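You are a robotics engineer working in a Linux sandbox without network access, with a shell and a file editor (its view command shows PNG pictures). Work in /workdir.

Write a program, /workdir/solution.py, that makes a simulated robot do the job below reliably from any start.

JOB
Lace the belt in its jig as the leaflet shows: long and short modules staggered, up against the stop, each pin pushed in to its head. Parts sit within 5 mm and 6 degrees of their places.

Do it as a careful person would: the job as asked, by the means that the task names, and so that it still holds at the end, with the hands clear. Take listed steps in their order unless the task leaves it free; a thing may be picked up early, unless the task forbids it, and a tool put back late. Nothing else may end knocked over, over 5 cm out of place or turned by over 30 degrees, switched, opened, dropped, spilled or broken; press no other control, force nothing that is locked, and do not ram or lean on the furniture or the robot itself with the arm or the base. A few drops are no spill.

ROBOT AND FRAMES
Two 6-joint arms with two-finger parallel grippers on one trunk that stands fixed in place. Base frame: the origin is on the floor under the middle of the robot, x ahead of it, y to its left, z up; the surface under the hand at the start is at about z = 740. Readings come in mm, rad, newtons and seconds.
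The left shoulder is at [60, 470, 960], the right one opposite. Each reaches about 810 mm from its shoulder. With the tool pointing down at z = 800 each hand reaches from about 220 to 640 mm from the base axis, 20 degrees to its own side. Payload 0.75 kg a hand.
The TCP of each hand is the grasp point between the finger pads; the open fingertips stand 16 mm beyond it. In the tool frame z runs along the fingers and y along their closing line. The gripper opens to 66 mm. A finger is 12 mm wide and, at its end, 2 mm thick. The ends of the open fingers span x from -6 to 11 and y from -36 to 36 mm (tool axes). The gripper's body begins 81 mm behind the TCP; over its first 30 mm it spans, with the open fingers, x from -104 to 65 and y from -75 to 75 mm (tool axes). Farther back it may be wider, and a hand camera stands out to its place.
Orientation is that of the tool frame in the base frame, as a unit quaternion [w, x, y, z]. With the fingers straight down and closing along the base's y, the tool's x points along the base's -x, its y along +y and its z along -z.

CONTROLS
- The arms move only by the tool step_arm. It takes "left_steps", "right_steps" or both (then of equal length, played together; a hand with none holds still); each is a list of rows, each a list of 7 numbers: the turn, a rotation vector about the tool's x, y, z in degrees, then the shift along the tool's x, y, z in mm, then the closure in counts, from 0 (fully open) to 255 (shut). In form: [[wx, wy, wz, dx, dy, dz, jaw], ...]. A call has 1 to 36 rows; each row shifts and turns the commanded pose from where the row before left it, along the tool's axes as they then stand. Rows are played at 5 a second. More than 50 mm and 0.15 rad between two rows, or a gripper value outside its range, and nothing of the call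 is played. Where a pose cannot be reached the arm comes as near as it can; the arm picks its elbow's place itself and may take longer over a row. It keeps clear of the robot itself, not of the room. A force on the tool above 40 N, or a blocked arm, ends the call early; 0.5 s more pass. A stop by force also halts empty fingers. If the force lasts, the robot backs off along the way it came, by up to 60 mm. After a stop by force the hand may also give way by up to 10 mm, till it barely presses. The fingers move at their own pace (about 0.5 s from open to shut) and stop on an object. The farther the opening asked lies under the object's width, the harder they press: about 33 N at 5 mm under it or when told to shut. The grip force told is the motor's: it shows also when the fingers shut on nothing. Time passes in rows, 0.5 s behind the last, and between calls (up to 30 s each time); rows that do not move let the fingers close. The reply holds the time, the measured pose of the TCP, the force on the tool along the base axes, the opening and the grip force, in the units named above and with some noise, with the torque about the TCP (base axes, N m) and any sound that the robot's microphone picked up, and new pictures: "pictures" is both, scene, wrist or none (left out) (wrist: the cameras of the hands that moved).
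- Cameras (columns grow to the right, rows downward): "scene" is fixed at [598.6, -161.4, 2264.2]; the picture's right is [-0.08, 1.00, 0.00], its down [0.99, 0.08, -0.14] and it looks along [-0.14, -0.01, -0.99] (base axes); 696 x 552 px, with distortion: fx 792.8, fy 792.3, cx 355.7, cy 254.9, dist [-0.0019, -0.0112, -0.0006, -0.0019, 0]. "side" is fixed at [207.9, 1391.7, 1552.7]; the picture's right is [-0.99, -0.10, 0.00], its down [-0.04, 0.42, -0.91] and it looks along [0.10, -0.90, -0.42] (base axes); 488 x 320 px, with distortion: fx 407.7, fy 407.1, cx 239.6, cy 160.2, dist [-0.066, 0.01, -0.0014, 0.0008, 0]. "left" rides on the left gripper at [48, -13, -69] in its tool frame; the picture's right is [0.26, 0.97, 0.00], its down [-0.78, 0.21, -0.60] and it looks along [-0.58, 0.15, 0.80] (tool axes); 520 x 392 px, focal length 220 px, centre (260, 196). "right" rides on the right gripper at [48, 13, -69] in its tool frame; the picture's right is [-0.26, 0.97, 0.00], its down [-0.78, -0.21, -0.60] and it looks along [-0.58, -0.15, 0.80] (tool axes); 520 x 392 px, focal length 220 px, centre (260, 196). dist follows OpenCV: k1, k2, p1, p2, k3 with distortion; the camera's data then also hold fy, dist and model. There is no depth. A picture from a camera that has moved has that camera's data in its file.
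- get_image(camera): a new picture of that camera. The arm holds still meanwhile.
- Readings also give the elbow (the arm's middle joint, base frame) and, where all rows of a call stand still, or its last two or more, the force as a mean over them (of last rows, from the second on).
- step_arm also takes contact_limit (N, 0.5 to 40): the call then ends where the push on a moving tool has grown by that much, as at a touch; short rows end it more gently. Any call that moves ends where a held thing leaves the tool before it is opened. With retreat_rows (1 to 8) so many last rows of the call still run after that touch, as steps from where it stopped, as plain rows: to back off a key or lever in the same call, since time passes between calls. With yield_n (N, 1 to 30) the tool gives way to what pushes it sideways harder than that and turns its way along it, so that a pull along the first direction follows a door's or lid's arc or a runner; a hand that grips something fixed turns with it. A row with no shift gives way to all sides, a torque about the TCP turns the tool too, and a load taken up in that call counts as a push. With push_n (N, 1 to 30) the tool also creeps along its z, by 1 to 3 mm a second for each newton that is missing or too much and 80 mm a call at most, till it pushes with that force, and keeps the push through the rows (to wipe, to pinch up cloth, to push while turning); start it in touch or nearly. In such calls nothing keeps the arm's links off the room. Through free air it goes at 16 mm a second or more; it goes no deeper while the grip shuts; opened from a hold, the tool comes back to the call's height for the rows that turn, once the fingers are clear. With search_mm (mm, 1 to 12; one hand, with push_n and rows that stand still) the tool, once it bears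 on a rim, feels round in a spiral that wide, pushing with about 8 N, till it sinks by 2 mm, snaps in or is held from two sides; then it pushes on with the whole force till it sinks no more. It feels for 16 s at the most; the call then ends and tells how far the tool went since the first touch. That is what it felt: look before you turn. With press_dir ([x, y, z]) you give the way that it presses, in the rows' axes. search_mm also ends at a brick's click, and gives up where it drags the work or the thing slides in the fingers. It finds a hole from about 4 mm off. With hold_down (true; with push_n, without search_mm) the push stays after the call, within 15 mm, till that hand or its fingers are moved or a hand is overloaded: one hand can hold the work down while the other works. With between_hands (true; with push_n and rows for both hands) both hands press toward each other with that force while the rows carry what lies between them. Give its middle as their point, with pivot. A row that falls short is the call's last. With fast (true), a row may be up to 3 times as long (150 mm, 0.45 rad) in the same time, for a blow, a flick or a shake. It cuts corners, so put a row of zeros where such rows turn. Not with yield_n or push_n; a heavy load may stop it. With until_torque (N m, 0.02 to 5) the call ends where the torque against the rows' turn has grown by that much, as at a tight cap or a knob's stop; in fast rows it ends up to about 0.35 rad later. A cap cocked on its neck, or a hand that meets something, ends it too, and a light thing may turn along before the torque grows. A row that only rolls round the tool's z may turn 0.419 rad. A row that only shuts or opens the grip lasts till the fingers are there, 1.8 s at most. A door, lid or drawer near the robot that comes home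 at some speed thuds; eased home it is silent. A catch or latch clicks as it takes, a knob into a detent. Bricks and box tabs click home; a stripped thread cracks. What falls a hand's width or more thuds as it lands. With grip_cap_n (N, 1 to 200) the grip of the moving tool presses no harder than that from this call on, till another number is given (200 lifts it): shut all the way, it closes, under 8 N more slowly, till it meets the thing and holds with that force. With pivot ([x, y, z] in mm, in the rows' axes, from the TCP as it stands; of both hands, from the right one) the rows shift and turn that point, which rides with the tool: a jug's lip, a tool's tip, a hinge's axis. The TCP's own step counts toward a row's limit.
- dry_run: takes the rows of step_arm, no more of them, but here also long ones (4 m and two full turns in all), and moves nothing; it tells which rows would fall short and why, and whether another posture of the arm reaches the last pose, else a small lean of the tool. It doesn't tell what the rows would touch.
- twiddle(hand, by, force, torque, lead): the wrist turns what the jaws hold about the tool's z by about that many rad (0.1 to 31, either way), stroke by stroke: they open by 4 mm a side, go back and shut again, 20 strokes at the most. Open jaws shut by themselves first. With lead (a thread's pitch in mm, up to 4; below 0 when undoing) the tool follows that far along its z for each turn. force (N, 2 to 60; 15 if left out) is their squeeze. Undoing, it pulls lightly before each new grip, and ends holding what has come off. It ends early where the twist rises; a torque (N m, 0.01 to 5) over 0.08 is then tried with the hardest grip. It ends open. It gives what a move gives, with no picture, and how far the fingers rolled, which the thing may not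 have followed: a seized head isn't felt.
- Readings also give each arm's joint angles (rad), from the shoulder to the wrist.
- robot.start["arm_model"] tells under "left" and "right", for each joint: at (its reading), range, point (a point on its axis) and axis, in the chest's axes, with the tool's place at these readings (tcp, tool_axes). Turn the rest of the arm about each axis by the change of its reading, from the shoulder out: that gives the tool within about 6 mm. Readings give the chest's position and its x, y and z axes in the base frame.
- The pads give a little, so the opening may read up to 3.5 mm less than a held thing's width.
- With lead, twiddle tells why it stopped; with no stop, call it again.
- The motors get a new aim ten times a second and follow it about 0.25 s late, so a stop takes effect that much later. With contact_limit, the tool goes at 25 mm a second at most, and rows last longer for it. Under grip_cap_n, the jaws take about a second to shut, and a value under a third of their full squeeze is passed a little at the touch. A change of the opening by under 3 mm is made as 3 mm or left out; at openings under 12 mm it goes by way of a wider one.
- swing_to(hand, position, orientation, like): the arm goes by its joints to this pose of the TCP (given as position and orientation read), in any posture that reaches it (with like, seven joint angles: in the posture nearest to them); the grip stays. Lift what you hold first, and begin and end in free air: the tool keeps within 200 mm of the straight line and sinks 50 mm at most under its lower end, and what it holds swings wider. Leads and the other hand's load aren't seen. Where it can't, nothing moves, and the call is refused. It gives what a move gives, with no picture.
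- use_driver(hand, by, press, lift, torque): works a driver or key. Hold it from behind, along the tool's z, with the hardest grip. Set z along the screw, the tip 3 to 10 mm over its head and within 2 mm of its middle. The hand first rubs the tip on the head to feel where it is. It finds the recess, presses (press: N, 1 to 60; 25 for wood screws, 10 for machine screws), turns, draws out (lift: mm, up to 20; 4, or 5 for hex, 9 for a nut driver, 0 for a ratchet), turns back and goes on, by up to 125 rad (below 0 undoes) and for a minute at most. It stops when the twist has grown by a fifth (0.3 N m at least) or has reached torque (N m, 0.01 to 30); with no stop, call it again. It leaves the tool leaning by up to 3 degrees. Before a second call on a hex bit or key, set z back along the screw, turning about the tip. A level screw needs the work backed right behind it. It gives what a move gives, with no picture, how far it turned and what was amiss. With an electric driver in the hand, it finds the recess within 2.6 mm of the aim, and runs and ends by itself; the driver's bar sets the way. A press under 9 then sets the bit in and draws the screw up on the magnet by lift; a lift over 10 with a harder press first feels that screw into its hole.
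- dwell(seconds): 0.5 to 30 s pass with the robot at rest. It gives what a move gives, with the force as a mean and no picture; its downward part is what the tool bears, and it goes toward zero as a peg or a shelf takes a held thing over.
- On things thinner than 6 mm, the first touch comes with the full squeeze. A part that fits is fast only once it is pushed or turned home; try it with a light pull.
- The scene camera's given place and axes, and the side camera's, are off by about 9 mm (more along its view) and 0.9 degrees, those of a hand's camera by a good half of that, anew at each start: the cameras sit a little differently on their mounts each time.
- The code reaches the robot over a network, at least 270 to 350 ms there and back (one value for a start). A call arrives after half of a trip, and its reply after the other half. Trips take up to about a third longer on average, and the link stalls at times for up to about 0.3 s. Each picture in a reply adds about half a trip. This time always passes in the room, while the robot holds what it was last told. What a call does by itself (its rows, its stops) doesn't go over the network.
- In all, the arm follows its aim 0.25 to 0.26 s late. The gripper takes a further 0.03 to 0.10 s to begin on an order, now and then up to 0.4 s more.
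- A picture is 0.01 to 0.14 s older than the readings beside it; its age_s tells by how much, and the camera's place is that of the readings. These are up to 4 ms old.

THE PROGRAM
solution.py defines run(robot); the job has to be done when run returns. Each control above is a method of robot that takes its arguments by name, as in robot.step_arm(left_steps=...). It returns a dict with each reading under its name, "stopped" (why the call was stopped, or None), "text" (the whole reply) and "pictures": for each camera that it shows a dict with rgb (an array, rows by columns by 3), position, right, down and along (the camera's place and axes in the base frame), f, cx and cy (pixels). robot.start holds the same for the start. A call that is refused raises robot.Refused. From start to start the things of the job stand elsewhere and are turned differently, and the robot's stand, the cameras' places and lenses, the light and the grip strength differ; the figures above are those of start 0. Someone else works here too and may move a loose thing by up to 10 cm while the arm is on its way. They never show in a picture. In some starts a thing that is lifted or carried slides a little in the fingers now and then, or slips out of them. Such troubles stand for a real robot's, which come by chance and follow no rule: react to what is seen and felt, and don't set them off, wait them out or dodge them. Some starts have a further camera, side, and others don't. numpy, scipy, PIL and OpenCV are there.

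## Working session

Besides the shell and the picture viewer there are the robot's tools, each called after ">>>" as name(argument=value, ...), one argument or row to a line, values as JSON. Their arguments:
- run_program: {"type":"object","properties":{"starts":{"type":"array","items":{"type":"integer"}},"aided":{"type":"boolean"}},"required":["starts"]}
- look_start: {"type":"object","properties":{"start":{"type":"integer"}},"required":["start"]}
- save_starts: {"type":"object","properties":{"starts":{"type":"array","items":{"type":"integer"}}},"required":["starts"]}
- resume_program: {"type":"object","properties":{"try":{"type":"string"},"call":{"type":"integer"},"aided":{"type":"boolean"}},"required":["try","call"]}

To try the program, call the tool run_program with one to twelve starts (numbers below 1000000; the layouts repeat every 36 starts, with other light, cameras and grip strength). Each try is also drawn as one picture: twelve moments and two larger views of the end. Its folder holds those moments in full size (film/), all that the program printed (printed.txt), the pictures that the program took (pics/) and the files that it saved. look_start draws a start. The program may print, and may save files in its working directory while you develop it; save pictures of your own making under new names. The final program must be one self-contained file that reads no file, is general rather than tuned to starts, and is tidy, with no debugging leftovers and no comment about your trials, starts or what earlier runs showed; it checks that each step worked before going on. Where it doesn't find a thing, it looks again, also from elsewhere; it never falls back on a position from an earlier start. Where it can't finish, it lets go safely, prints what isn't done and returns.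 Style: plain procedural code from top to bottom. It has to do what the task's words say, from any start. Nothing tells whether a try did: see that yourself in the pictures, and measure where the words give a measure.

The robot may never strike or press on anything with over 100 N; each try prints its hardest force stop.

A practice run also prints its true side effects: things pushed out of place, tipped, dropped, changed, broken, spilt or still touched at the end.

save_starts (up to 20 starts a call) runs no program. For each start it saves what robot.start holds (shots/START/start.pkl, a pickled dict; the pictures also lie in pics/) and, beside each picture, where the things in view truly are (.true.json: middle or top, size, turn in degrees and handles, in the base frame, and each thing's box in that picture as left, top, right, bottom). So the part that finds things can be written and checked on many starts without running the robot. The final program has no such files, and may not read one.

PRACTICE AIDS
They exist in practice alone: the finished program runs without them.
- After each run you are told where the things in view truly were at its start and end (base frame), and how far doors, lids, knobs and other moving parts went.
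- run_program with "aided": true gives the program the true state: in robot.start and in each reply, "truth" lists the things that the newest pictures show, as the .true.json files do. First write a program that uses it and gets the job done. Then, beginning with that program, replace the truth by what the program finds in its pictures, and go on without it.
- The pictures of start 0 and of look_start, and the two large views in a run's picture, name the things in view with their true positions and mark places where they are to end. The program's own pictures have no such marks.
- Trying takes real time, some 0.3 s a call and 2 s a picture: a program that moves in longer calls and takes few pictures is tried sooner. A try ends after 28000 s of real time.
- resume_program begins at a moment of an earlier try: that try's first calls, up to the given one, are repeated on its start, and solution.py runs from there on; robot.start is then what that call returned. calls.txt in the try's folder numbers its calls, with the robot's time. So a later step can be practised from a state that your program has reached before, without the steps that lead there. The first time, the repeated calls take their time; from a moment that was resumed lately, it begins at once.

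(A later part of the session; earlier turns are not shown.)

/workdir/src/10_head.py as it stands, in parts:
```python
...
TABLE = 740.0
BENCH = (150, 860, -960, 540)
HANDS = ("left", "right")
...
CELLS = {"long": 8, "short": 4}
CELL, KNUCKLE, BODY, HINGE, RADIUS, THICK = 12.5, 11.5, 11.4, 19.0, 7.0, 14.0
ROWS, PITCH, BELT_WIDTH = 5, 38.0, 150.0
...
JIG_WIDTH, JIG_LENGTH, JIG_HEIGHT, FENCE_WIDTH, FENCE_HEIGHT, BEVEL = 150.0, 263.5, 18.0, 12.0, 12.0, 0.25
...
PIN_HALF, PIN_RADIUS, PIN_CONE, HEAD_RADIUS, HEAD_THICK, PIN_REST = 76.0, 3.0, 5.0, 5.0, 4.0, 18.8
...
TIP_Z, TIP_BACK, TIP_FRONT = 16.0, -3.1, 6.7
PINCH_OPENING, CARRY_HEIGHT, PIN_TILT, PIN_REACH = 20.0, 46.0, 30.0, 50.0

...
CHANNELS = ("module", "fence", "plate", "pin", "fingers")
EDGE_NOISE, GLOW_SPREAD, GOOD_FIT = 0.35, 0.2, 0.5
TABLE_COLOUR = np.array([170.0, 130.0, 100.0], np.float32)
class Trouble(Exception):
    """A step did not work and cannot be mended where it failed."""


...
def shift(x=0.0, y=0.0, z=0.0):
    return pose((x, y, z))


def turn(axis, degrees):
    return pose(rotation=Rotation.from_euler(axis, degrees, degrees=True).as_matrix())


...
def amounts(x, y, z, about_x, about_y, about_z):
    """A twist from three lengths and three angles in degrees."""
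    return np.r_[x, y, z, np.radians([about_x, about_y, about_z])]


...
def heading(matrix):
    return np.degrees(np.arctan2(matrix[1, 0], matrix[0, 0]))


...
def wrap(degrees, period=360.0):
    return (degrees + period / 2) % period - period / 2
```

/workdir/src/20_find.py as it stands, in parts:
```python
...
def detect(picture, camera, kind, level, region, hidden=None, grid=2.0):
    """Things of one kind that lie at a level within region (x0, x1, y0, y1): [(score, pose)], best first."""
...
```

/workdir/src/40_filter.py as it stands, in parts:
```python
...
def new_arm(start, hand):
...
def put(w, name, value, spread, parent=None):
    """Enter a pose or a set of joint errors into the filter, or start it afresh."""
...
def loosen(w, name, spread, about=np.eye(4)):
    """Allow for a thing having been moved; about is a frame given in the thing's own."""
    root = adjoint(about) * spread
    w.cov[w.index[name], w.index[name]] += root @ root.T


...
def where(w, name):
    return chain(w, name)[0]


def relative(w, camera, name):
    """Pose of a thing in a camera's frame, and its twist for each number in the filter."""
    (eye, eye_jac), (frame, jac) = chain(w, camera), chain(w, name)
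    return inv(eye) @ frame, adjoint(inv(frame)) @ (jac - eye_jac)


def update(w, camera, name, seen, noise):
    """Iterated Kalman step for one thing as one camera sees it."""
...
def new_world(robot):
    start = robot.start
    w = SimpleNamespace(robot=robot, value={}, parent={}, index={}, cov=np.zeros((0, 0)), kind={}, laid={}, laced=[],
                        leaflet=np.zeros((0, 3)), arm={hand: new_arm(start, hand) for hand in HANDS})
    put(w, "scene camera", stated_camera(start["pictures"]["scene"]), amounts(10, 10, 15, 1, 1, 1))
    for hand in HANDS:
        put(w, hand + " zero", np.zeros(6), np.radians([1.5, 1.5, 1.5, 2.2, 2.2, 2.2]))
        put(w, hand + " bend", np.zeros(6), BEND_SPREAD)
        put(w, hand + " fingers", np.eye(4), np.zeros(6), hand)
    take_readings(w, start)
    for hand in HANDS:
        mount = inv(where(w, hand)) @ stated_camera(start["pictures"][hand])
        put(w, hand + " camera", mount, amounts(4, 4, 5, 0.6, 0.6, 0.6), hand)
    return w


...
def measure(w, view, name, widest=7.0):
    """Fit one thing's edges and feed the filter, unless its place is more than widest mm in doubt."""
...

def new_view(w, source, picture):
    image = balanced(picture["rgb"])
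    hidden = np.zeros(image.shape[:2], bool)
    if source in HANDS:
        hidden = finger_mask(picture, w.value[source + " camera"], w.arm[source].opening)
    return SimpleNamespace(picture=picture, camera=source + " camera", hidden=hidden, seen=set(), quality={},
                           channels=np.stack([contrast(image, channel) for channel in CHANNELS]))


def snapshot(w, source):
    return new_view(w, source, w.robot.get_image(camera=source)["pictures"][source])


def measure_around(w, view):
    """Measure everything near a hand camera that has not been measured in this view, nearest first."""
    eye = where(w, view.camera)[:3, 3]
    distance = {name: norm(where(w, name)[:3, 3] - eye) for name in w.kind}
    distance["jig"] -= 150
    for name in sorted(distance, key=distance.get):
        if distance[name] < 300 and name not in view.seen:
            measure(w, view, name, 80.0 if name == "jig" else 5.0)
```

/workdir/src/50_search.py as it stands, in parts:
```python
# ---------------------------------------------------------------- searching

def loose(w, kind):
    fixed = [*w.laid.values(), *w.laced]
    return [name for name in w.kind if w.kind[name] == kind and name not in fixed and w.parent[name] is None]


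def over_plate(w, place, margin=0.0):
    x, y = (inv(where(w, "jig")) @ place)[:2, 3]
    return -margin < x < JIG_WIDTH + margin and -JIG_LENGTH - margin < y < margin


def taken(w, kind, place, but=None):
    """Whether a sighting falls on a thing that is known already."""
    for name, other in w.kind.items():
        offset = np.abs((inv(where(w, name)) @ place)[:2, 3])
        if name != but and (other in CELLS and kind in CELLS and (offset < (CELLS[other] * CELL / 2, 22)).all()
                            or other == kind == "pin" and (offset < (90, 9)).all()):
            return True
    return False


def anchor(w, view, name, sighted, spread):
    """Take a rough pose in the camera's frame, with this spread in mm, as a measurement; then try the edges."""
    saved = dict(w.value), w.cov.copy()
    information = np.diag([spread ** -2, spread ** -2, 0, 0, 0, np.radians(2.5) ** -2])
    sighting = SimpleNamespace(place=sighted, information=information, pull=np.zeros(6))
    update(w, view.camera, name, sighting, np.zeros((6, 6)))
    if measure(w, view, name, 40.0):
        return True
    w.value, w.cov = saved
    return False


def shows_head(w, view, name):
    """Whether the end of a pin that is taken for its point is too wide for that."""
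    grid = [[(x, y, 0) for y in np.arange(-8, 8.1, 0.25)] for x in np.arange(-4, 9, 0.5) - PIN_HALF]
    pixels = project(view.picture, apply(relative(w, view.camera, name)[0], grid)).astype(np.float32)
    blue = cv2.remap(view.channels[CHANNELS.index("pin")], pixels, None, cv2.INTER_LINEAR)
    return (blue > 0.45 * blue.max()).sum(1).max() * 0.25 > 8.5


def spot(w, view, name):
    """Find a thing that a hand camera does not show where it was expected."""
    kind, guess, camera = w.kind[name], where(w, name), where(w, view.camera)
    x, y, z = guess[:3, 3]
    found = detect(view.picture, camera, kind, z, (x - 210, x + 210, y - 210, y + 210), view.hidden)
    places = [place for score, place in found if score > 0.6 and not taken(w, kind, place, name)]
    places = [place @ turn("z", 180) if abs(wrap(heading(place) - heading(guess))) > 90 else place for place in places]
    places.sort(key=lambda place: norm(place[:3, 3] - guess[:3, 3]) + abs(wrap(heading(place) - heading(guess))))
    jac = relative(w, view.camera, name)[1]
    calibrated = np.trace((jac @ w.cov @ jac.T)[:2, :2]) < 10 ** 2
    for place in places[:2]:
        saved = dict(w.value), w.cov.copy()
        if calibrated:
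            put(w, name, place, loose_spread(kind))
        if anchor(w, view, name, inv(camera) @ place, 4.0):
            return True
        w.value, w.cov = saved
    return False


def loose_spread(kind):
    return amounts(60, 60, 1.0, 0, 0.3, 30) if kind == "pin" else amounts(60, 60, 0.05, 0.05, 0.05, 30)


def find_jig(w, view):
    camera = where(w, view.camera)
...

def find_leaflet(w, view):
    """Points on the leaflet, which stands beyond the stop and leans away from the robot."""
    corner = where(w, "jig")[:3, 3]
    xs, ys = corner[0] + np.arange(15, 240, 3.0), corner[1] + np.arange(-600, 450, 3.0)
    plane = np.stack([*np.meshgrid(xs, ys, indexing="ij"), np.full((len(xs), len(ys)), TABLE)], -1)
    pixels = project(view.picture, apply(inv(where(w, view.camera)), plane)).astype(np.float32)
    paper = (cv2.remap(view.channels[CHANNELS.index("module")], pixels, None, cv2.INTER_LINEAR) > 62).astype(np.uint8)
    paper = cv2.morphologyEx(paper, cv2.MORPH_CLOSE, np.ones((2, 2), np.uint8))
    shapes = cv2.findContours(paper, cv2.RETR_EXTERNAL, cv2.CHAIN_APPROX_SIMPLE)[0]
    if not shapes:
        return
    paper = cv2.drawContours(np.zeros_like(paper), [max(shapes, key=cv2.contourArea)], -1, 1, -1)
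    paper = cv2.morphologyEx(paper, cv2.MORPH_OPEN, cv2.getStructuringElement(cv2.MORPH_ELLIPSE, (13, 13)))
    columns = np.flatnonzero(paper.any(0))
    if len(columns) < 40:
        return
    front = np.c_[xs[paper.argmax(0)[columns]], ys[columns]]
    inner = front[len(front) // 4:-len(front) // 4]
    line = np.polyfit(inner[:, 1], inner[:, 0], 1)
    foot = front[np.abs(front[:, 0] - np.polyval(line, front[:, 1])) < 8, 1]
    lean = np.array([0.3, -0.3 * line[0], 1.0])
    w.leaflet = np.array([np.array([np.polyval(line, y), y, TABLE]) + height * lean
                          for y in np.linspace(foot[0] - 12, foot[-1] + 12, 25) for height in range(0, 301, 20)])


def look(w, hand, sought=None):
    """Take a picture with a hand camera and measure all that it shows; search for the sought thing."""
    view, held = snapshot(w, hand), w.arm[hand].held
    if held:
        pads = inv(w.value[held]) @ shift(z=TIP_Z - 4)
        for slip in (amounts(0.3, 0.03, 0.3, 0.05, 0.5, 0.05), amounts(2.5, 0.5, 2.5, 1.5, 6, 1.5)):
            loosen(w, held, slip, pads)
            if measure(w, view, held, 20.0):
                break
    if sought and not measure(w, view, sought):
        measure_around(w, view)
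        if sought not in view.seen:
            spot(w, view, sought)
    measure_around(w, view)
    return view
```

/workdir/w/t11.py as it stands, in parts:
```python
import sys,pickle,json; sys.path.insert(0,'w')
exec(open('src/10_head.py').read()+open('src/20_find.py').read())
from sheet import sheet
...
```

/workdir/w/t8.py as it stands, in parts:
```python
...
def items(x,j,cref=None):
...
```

View /workdir/w/a.png

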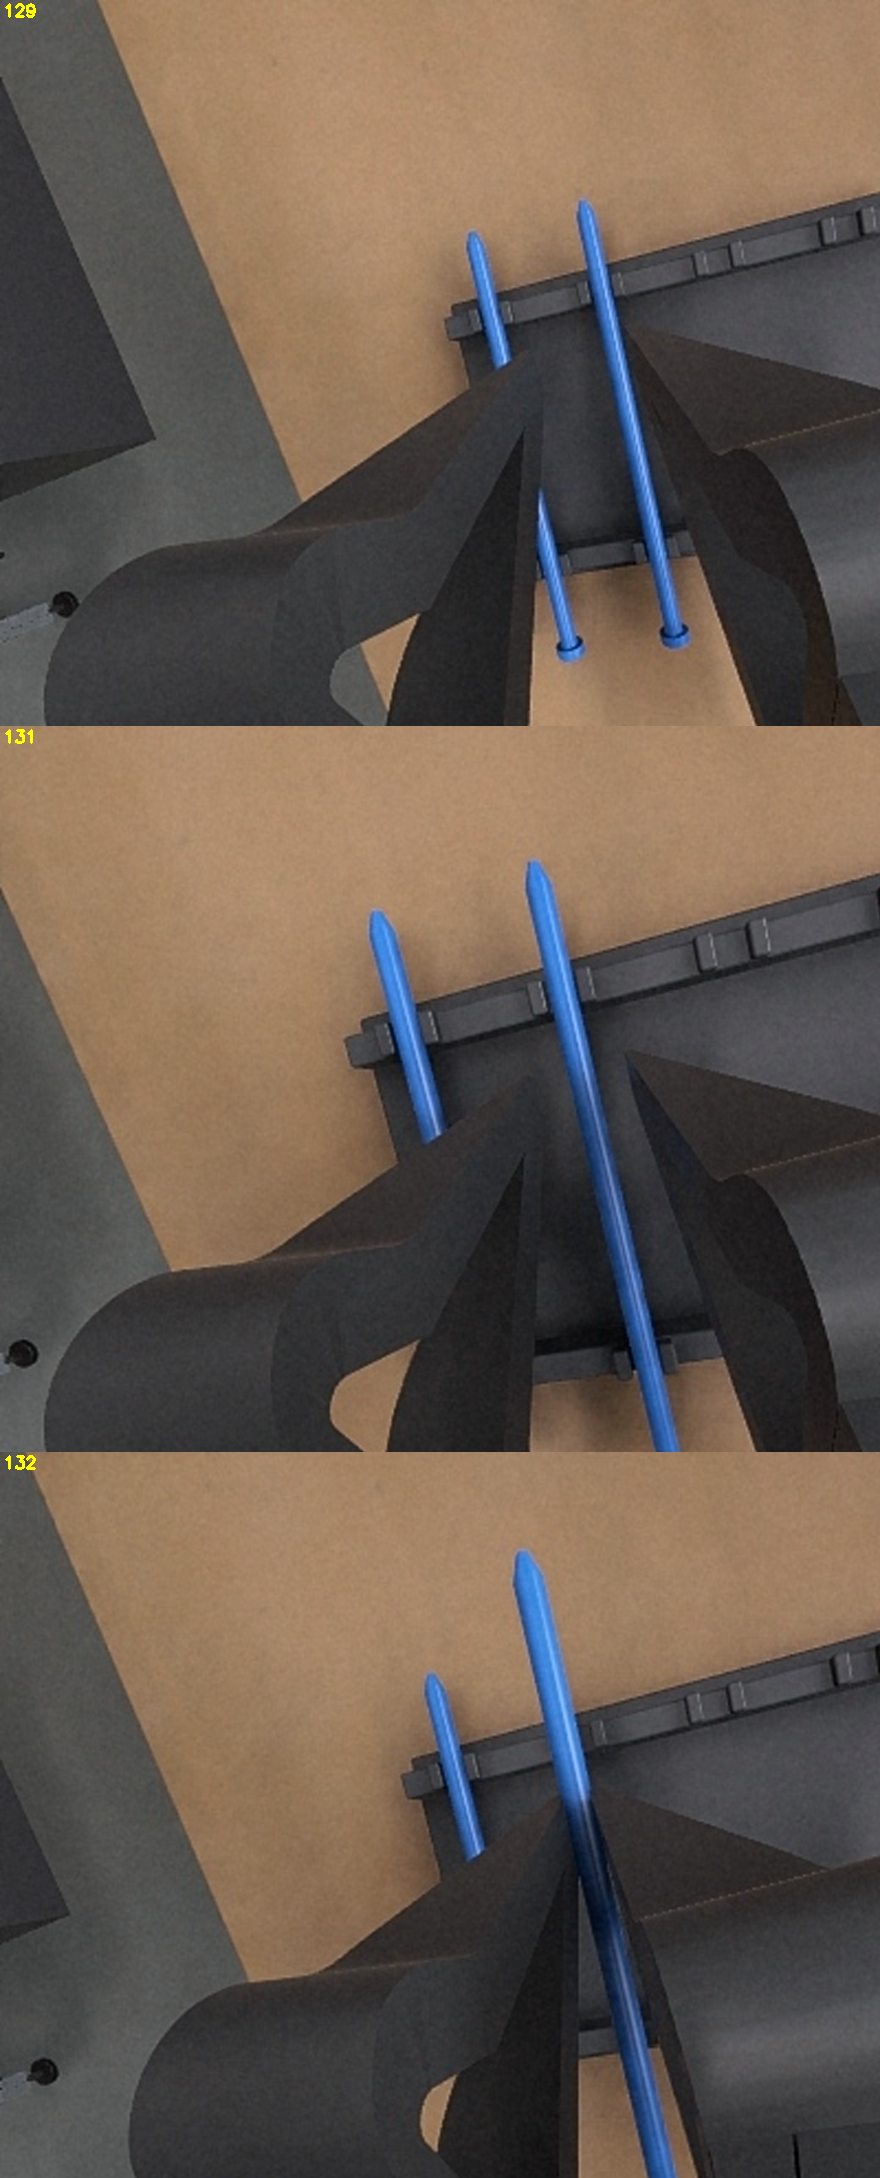

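```bash
cd /workdir && cp -r src w/src_v18 && python - <<'E'
import re
def sub(fn,a,b,n=1):
    s=open(fn).read();assert s.count(a)>=1,(fn,a);open(fn,'w').write(s.replace(a,b) if n==0 else s.replace(a,b,n))
sub('src/10_head.py','PINCH_OPENING, CARRY_HEIGHT, PIN_TILT, PIN_REACH = 20.0, 46.0, 30.0, 50.0','PINCH_OPENING, CARRY_HEIGHT, PIN_REACH = 20.0, 46.0, 50.0')
sub('src/10_head.py','EDGE_NOISE, GLOW_SPREAD, GOOD_FIT = 0.35, 0.2, 0.5','EDGE_NOISE, GLOW_SPREAD, GOOD_FIT, SURE_FIT = 0.35, 0.2, 0.5, 0.8')
sub('src/10_head.py','"""A step did not work and cannot be mended where it failed."""','"""A step did not work."""')
sub('src/40_filter.py','''kind={}, laid={}, laced=[],
                        leaflet''','''kind={}, laid={},
                        threaded=set(), laced=set(), leaflet''')
sub('src/40_filter.py','''leaflet=np.zeros((0, 3)), arm={hand: new_arm(start, hand) for hand in HANDS})''','''leaflet=np.zeros((0, 3)),
                        arm={hand: new_arm(start, hand) for hand in HANDS})''')
sub('src/40_filter.py','''def new_view(w, source, picture):''','''def follow(w, view, name, widest, shifts, about=np.eye(4)):
    """Measure a thing that may have shifted by any of these growing amounts; the least that fits well counts."""
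    start, outcomes = (w.value, w.cov), []
    for level, spread in enumerate(shifts):
        w.value, w.cov = dict(start[0]), start[1].copy()
        loosen(w, name, spread, about)
        if measure(w, view, name, widest + 4 * norm(spread[:3]) * level):
            outcomes.append((view.quality[name] - 0.1 * level, view.quality[name], w.value, w.cov))
        if not 0 <= view.quality.get(name, -1) < SURE_FIT:
            break
    w.value, w.cov = start
    if outcomes:
        _, view.quality[name], w.value, w.cov = max(outcomes, key=lambda outcome: outcome[0])
    return bool(outcomes)


def new_view(w, source, picture):''')
sub('src/40_filter.py','''        if not 0 <= view.quality.get(name, -1) < SURE_FIT:
            break''','''        if name not in view.quality or name in view.seen and view.quality[name] >= SURE_FIT:
            break''')
sub('src/40_filter.py','''def measure_around(w, view):
    """Measure everything near a hand camera that has not been measured in this view, nearest first."""''','''def measure_around(w, view, but=None):
    """Measure the things near a hand camera that have not been tried in this view, nearest first."""''')
sub('src/40_filter.py','''        if distance[name] < 300 and name not in view.seen:
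            measure(w, view, name, 80.0 if name == "jig" else 5.0)
''','''        if distance[name] < 300 and name not in view.quality and name != but:
            pushed = [amounts(2.5, 2.5, 0, 0, 0, 2.5)] * (name in w.laid.values() and distance[name] < 150)
            follow(w, view, name, 80.0 if name == "jig" else 5.0, [np.zeros(6), *pushed])
''')
s=open('src/50_search.py').read()
leaf=s[s.index('def find_leaflet'):s.index('def look(')]
head=s[s.index('def shows_head'):s.index('def spot(')]
open('src/50_search.py','w').write('''# ---------------------------------------------------------------- searching

def loose(w, kind):
    return [name for name in w.kind if w.kind[name] == kind and name not in w.laid.values() and not w.parent[name]]


def missing(w, kind):
    """How many things of a kind are neither in the belt nor known to lie somewhere."""
    return (ROWS - 1 - len(w.laced) if kind == "pin" else ROWS) - list(w.kind.values()).count(kind)


def over_plate(w, place, margin=0.0):
    x, y = (inv(where(w, "jig")) @ place)[:2, 3]
    return -margin < x < JIG_WIDTH + margin and -JIG_LENGTH - margin < y < margin


def taken(w, kind, place, but=None):
    """Whether a sighting falls on a thing that is known already."""
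    for name, other in w.kind.items():
        offset = np.abs((inv(where(w, name)) @ place)[:2, 3])
        if name != but and (other in CELLS and kind in CELLS and (offset < (CELLS[other] * CELL / 2, 22)).all()
                            or other == kind == "pin" and (offset < (90, 9)).all()):
            return True
    return False


def sightings(w, view, kind, region, least_score, but=None):
    """Rough poses of the things of one kind that a view shows, leaving out known ones."""
    camera, level, places = where(w, view.camera), TABLE + PIN_REST * (kind == "pin"), []
    for score, place in detect(view.picture, camera, kind, level, region, view.hidden):
        on_plate = shift(*(camera[:3, 3] - place[:3, 3]) * JIG_HEIGHT / (camera[2, 3] - level)) @ place
        place = on_plate if kind in CELLS and over_plate(w, on_plate) else place
        if score > least_score and not taken(w, kind, place, but):
            places.append(place)
    return places


def anchor(w, view, name, kind, place, afresh=True):
    """Take a rough pose as a measurement, then fit the edges, also for a thing that lies on another."""
    saved, close = (dict(w.value), w.cov.copy(), dict(w.kind)), view.camera != "scene camera"
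    if afresh:
        put(w, name, place, amounts(60, 60, 7, 0, 1.5, 30) if kind == "pin" else amounts(60, 60, 0.05, 0.05, 0.05, 30))
    w.kind[name] = kind
    information = np.diag(np.r_[[4.0 ** -2 if close else 2.0 ** -2] * 2, 0, 0, 0, np.radians(2.5) ** -2])
    sighting = SimpleNamespace(place=inv(where(w, view.camera)) @ place, information=information, pull=np.zeros(6))
    update(w, view.camera, name, sighting, np.zeros((6, 6)))
    tumbled = [amounts(4, 4, 10, 12 * (kind in CELLS), 9, 2)] * (close and kind != "jig")
    view.seen.discard(name)
    if follow(w, view, name, 40.0, [np.zeros(6), *tumbled]):
        return True
    w.value, w.cov, w.kind = saved
    return False


'''+head+'''def spot(w, view, name):
    """Find a thing that a hand camera does not show where it was expected."""
    kind, guess, jac = w.kind[name], where(w, name), relative(w, view.camera, name)[1]
    x, y = guess[:2, 3]
    places = sightings(w, view, kind, (x - 210, x + 210, y - 210, y + 210), 0.55, name)
    places = [place @ turn("z", 180) if abs(wrap(heading(place) - heading(guess))) > 90 else place for place in places]
    places.sort(key=lambda place: norm(place[:3, 3] - guess[:3, 3]) + abs(wrap(heading(place) - heading(guess))))
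    camera_known = np.trace((jac @ w.cov @ jac.T)[:2, :2]) < 12 ** 2
    return any(anchor(w, view, name, kind, place, camera_known) for place in places[:2])


def find_jig(w, view):
    found = detect(view.picture, where(w, view.camera), "jig", TABLE + JIG_HEIGHT, BENCH, view.hidden)
    return any(score > 0.65 and anchor(w, view, "jig", "jig", place) for score, place in found[:1])


def find_loose(w, view, kind):
    """Enter the loose things of one kind that a view shows and that are not known yet."""
    for place in sightings(w, view, kind, BENCH, 0.7):
        if missing(w, kind) > 0 and not taken(w, kind, place):
            name = next(name for name in (f"{kind} {number}" for number in range(1, 9)) if name not in w.kind)
            anchor(w, view, name, kind, place @ turn("z", 180 * (kind == "pin" and place[1, 0] > 0)))


'''+leaf+'''def look(w, hand, sought=None):
    """Take a picture with a hand camera and measure all that it shows; search for the sought thing."""
    view, held = snapshot(w, hand), w.arm[hand].held
    if held:
        slides = amounts(0.3, 0.03, 0.3, 0.05, 0.5, 0.05), amounts(2, 0.5, 2, 1.5, 5, 1.5), amounts(6, 1, 6, 3, 15, 3)
        follow(w, view, held, 20.0, slides, inv(w.value[held]) @ shift(z=TIP_Z - 4))
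    saved = dict(w.value), w.cov.copy()
    if sought and not (measure(w, view, sought, 16.0) and view.quality[sought] >= SURE_FIT):
        w.value, w.cov = saved
        view.seen.discard(sought)
        measure_around(w, view, sought)
        if not spot(w, view, sought):
            measure(w, view, sought, 16.0)
    measure_around(w, view, sought)
    return view


''')
E
sed -n '/^def follow/,/^def new_view/p' src/40_filter.py
```

```text
def follow(w, view, name, widest, shifts, about=np.eye(4)):
    """Measure a thing that may have shifted by any of these growing amounts; the least that fits well counts."""
    start, outcomes = (w.value, w.cov), []
    for level, spread in enumerate(shifts):
        w.value, w.cov = dict(start[0]), start[1].copy()
        loosen(w, name, spread, about)
        if measure(w, view, name, widest + 4 * norm(spread[:3]) * level):
            outcomes.append((view.quality[name] - 0.1 * level, view.quality[name], w.value, w.cov))
        if name not in view.quality or name in view.seen and view.quality[name] >= SURE_FIT:
            break
    w.value, w.cov = start
    if outcomes:
        _, view.quality[name], w.value, w.cov = max(outcomes, key=lambda outcome: outcome[0])
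    return bool(outcomes)


def new_view(w, source, picture):
```

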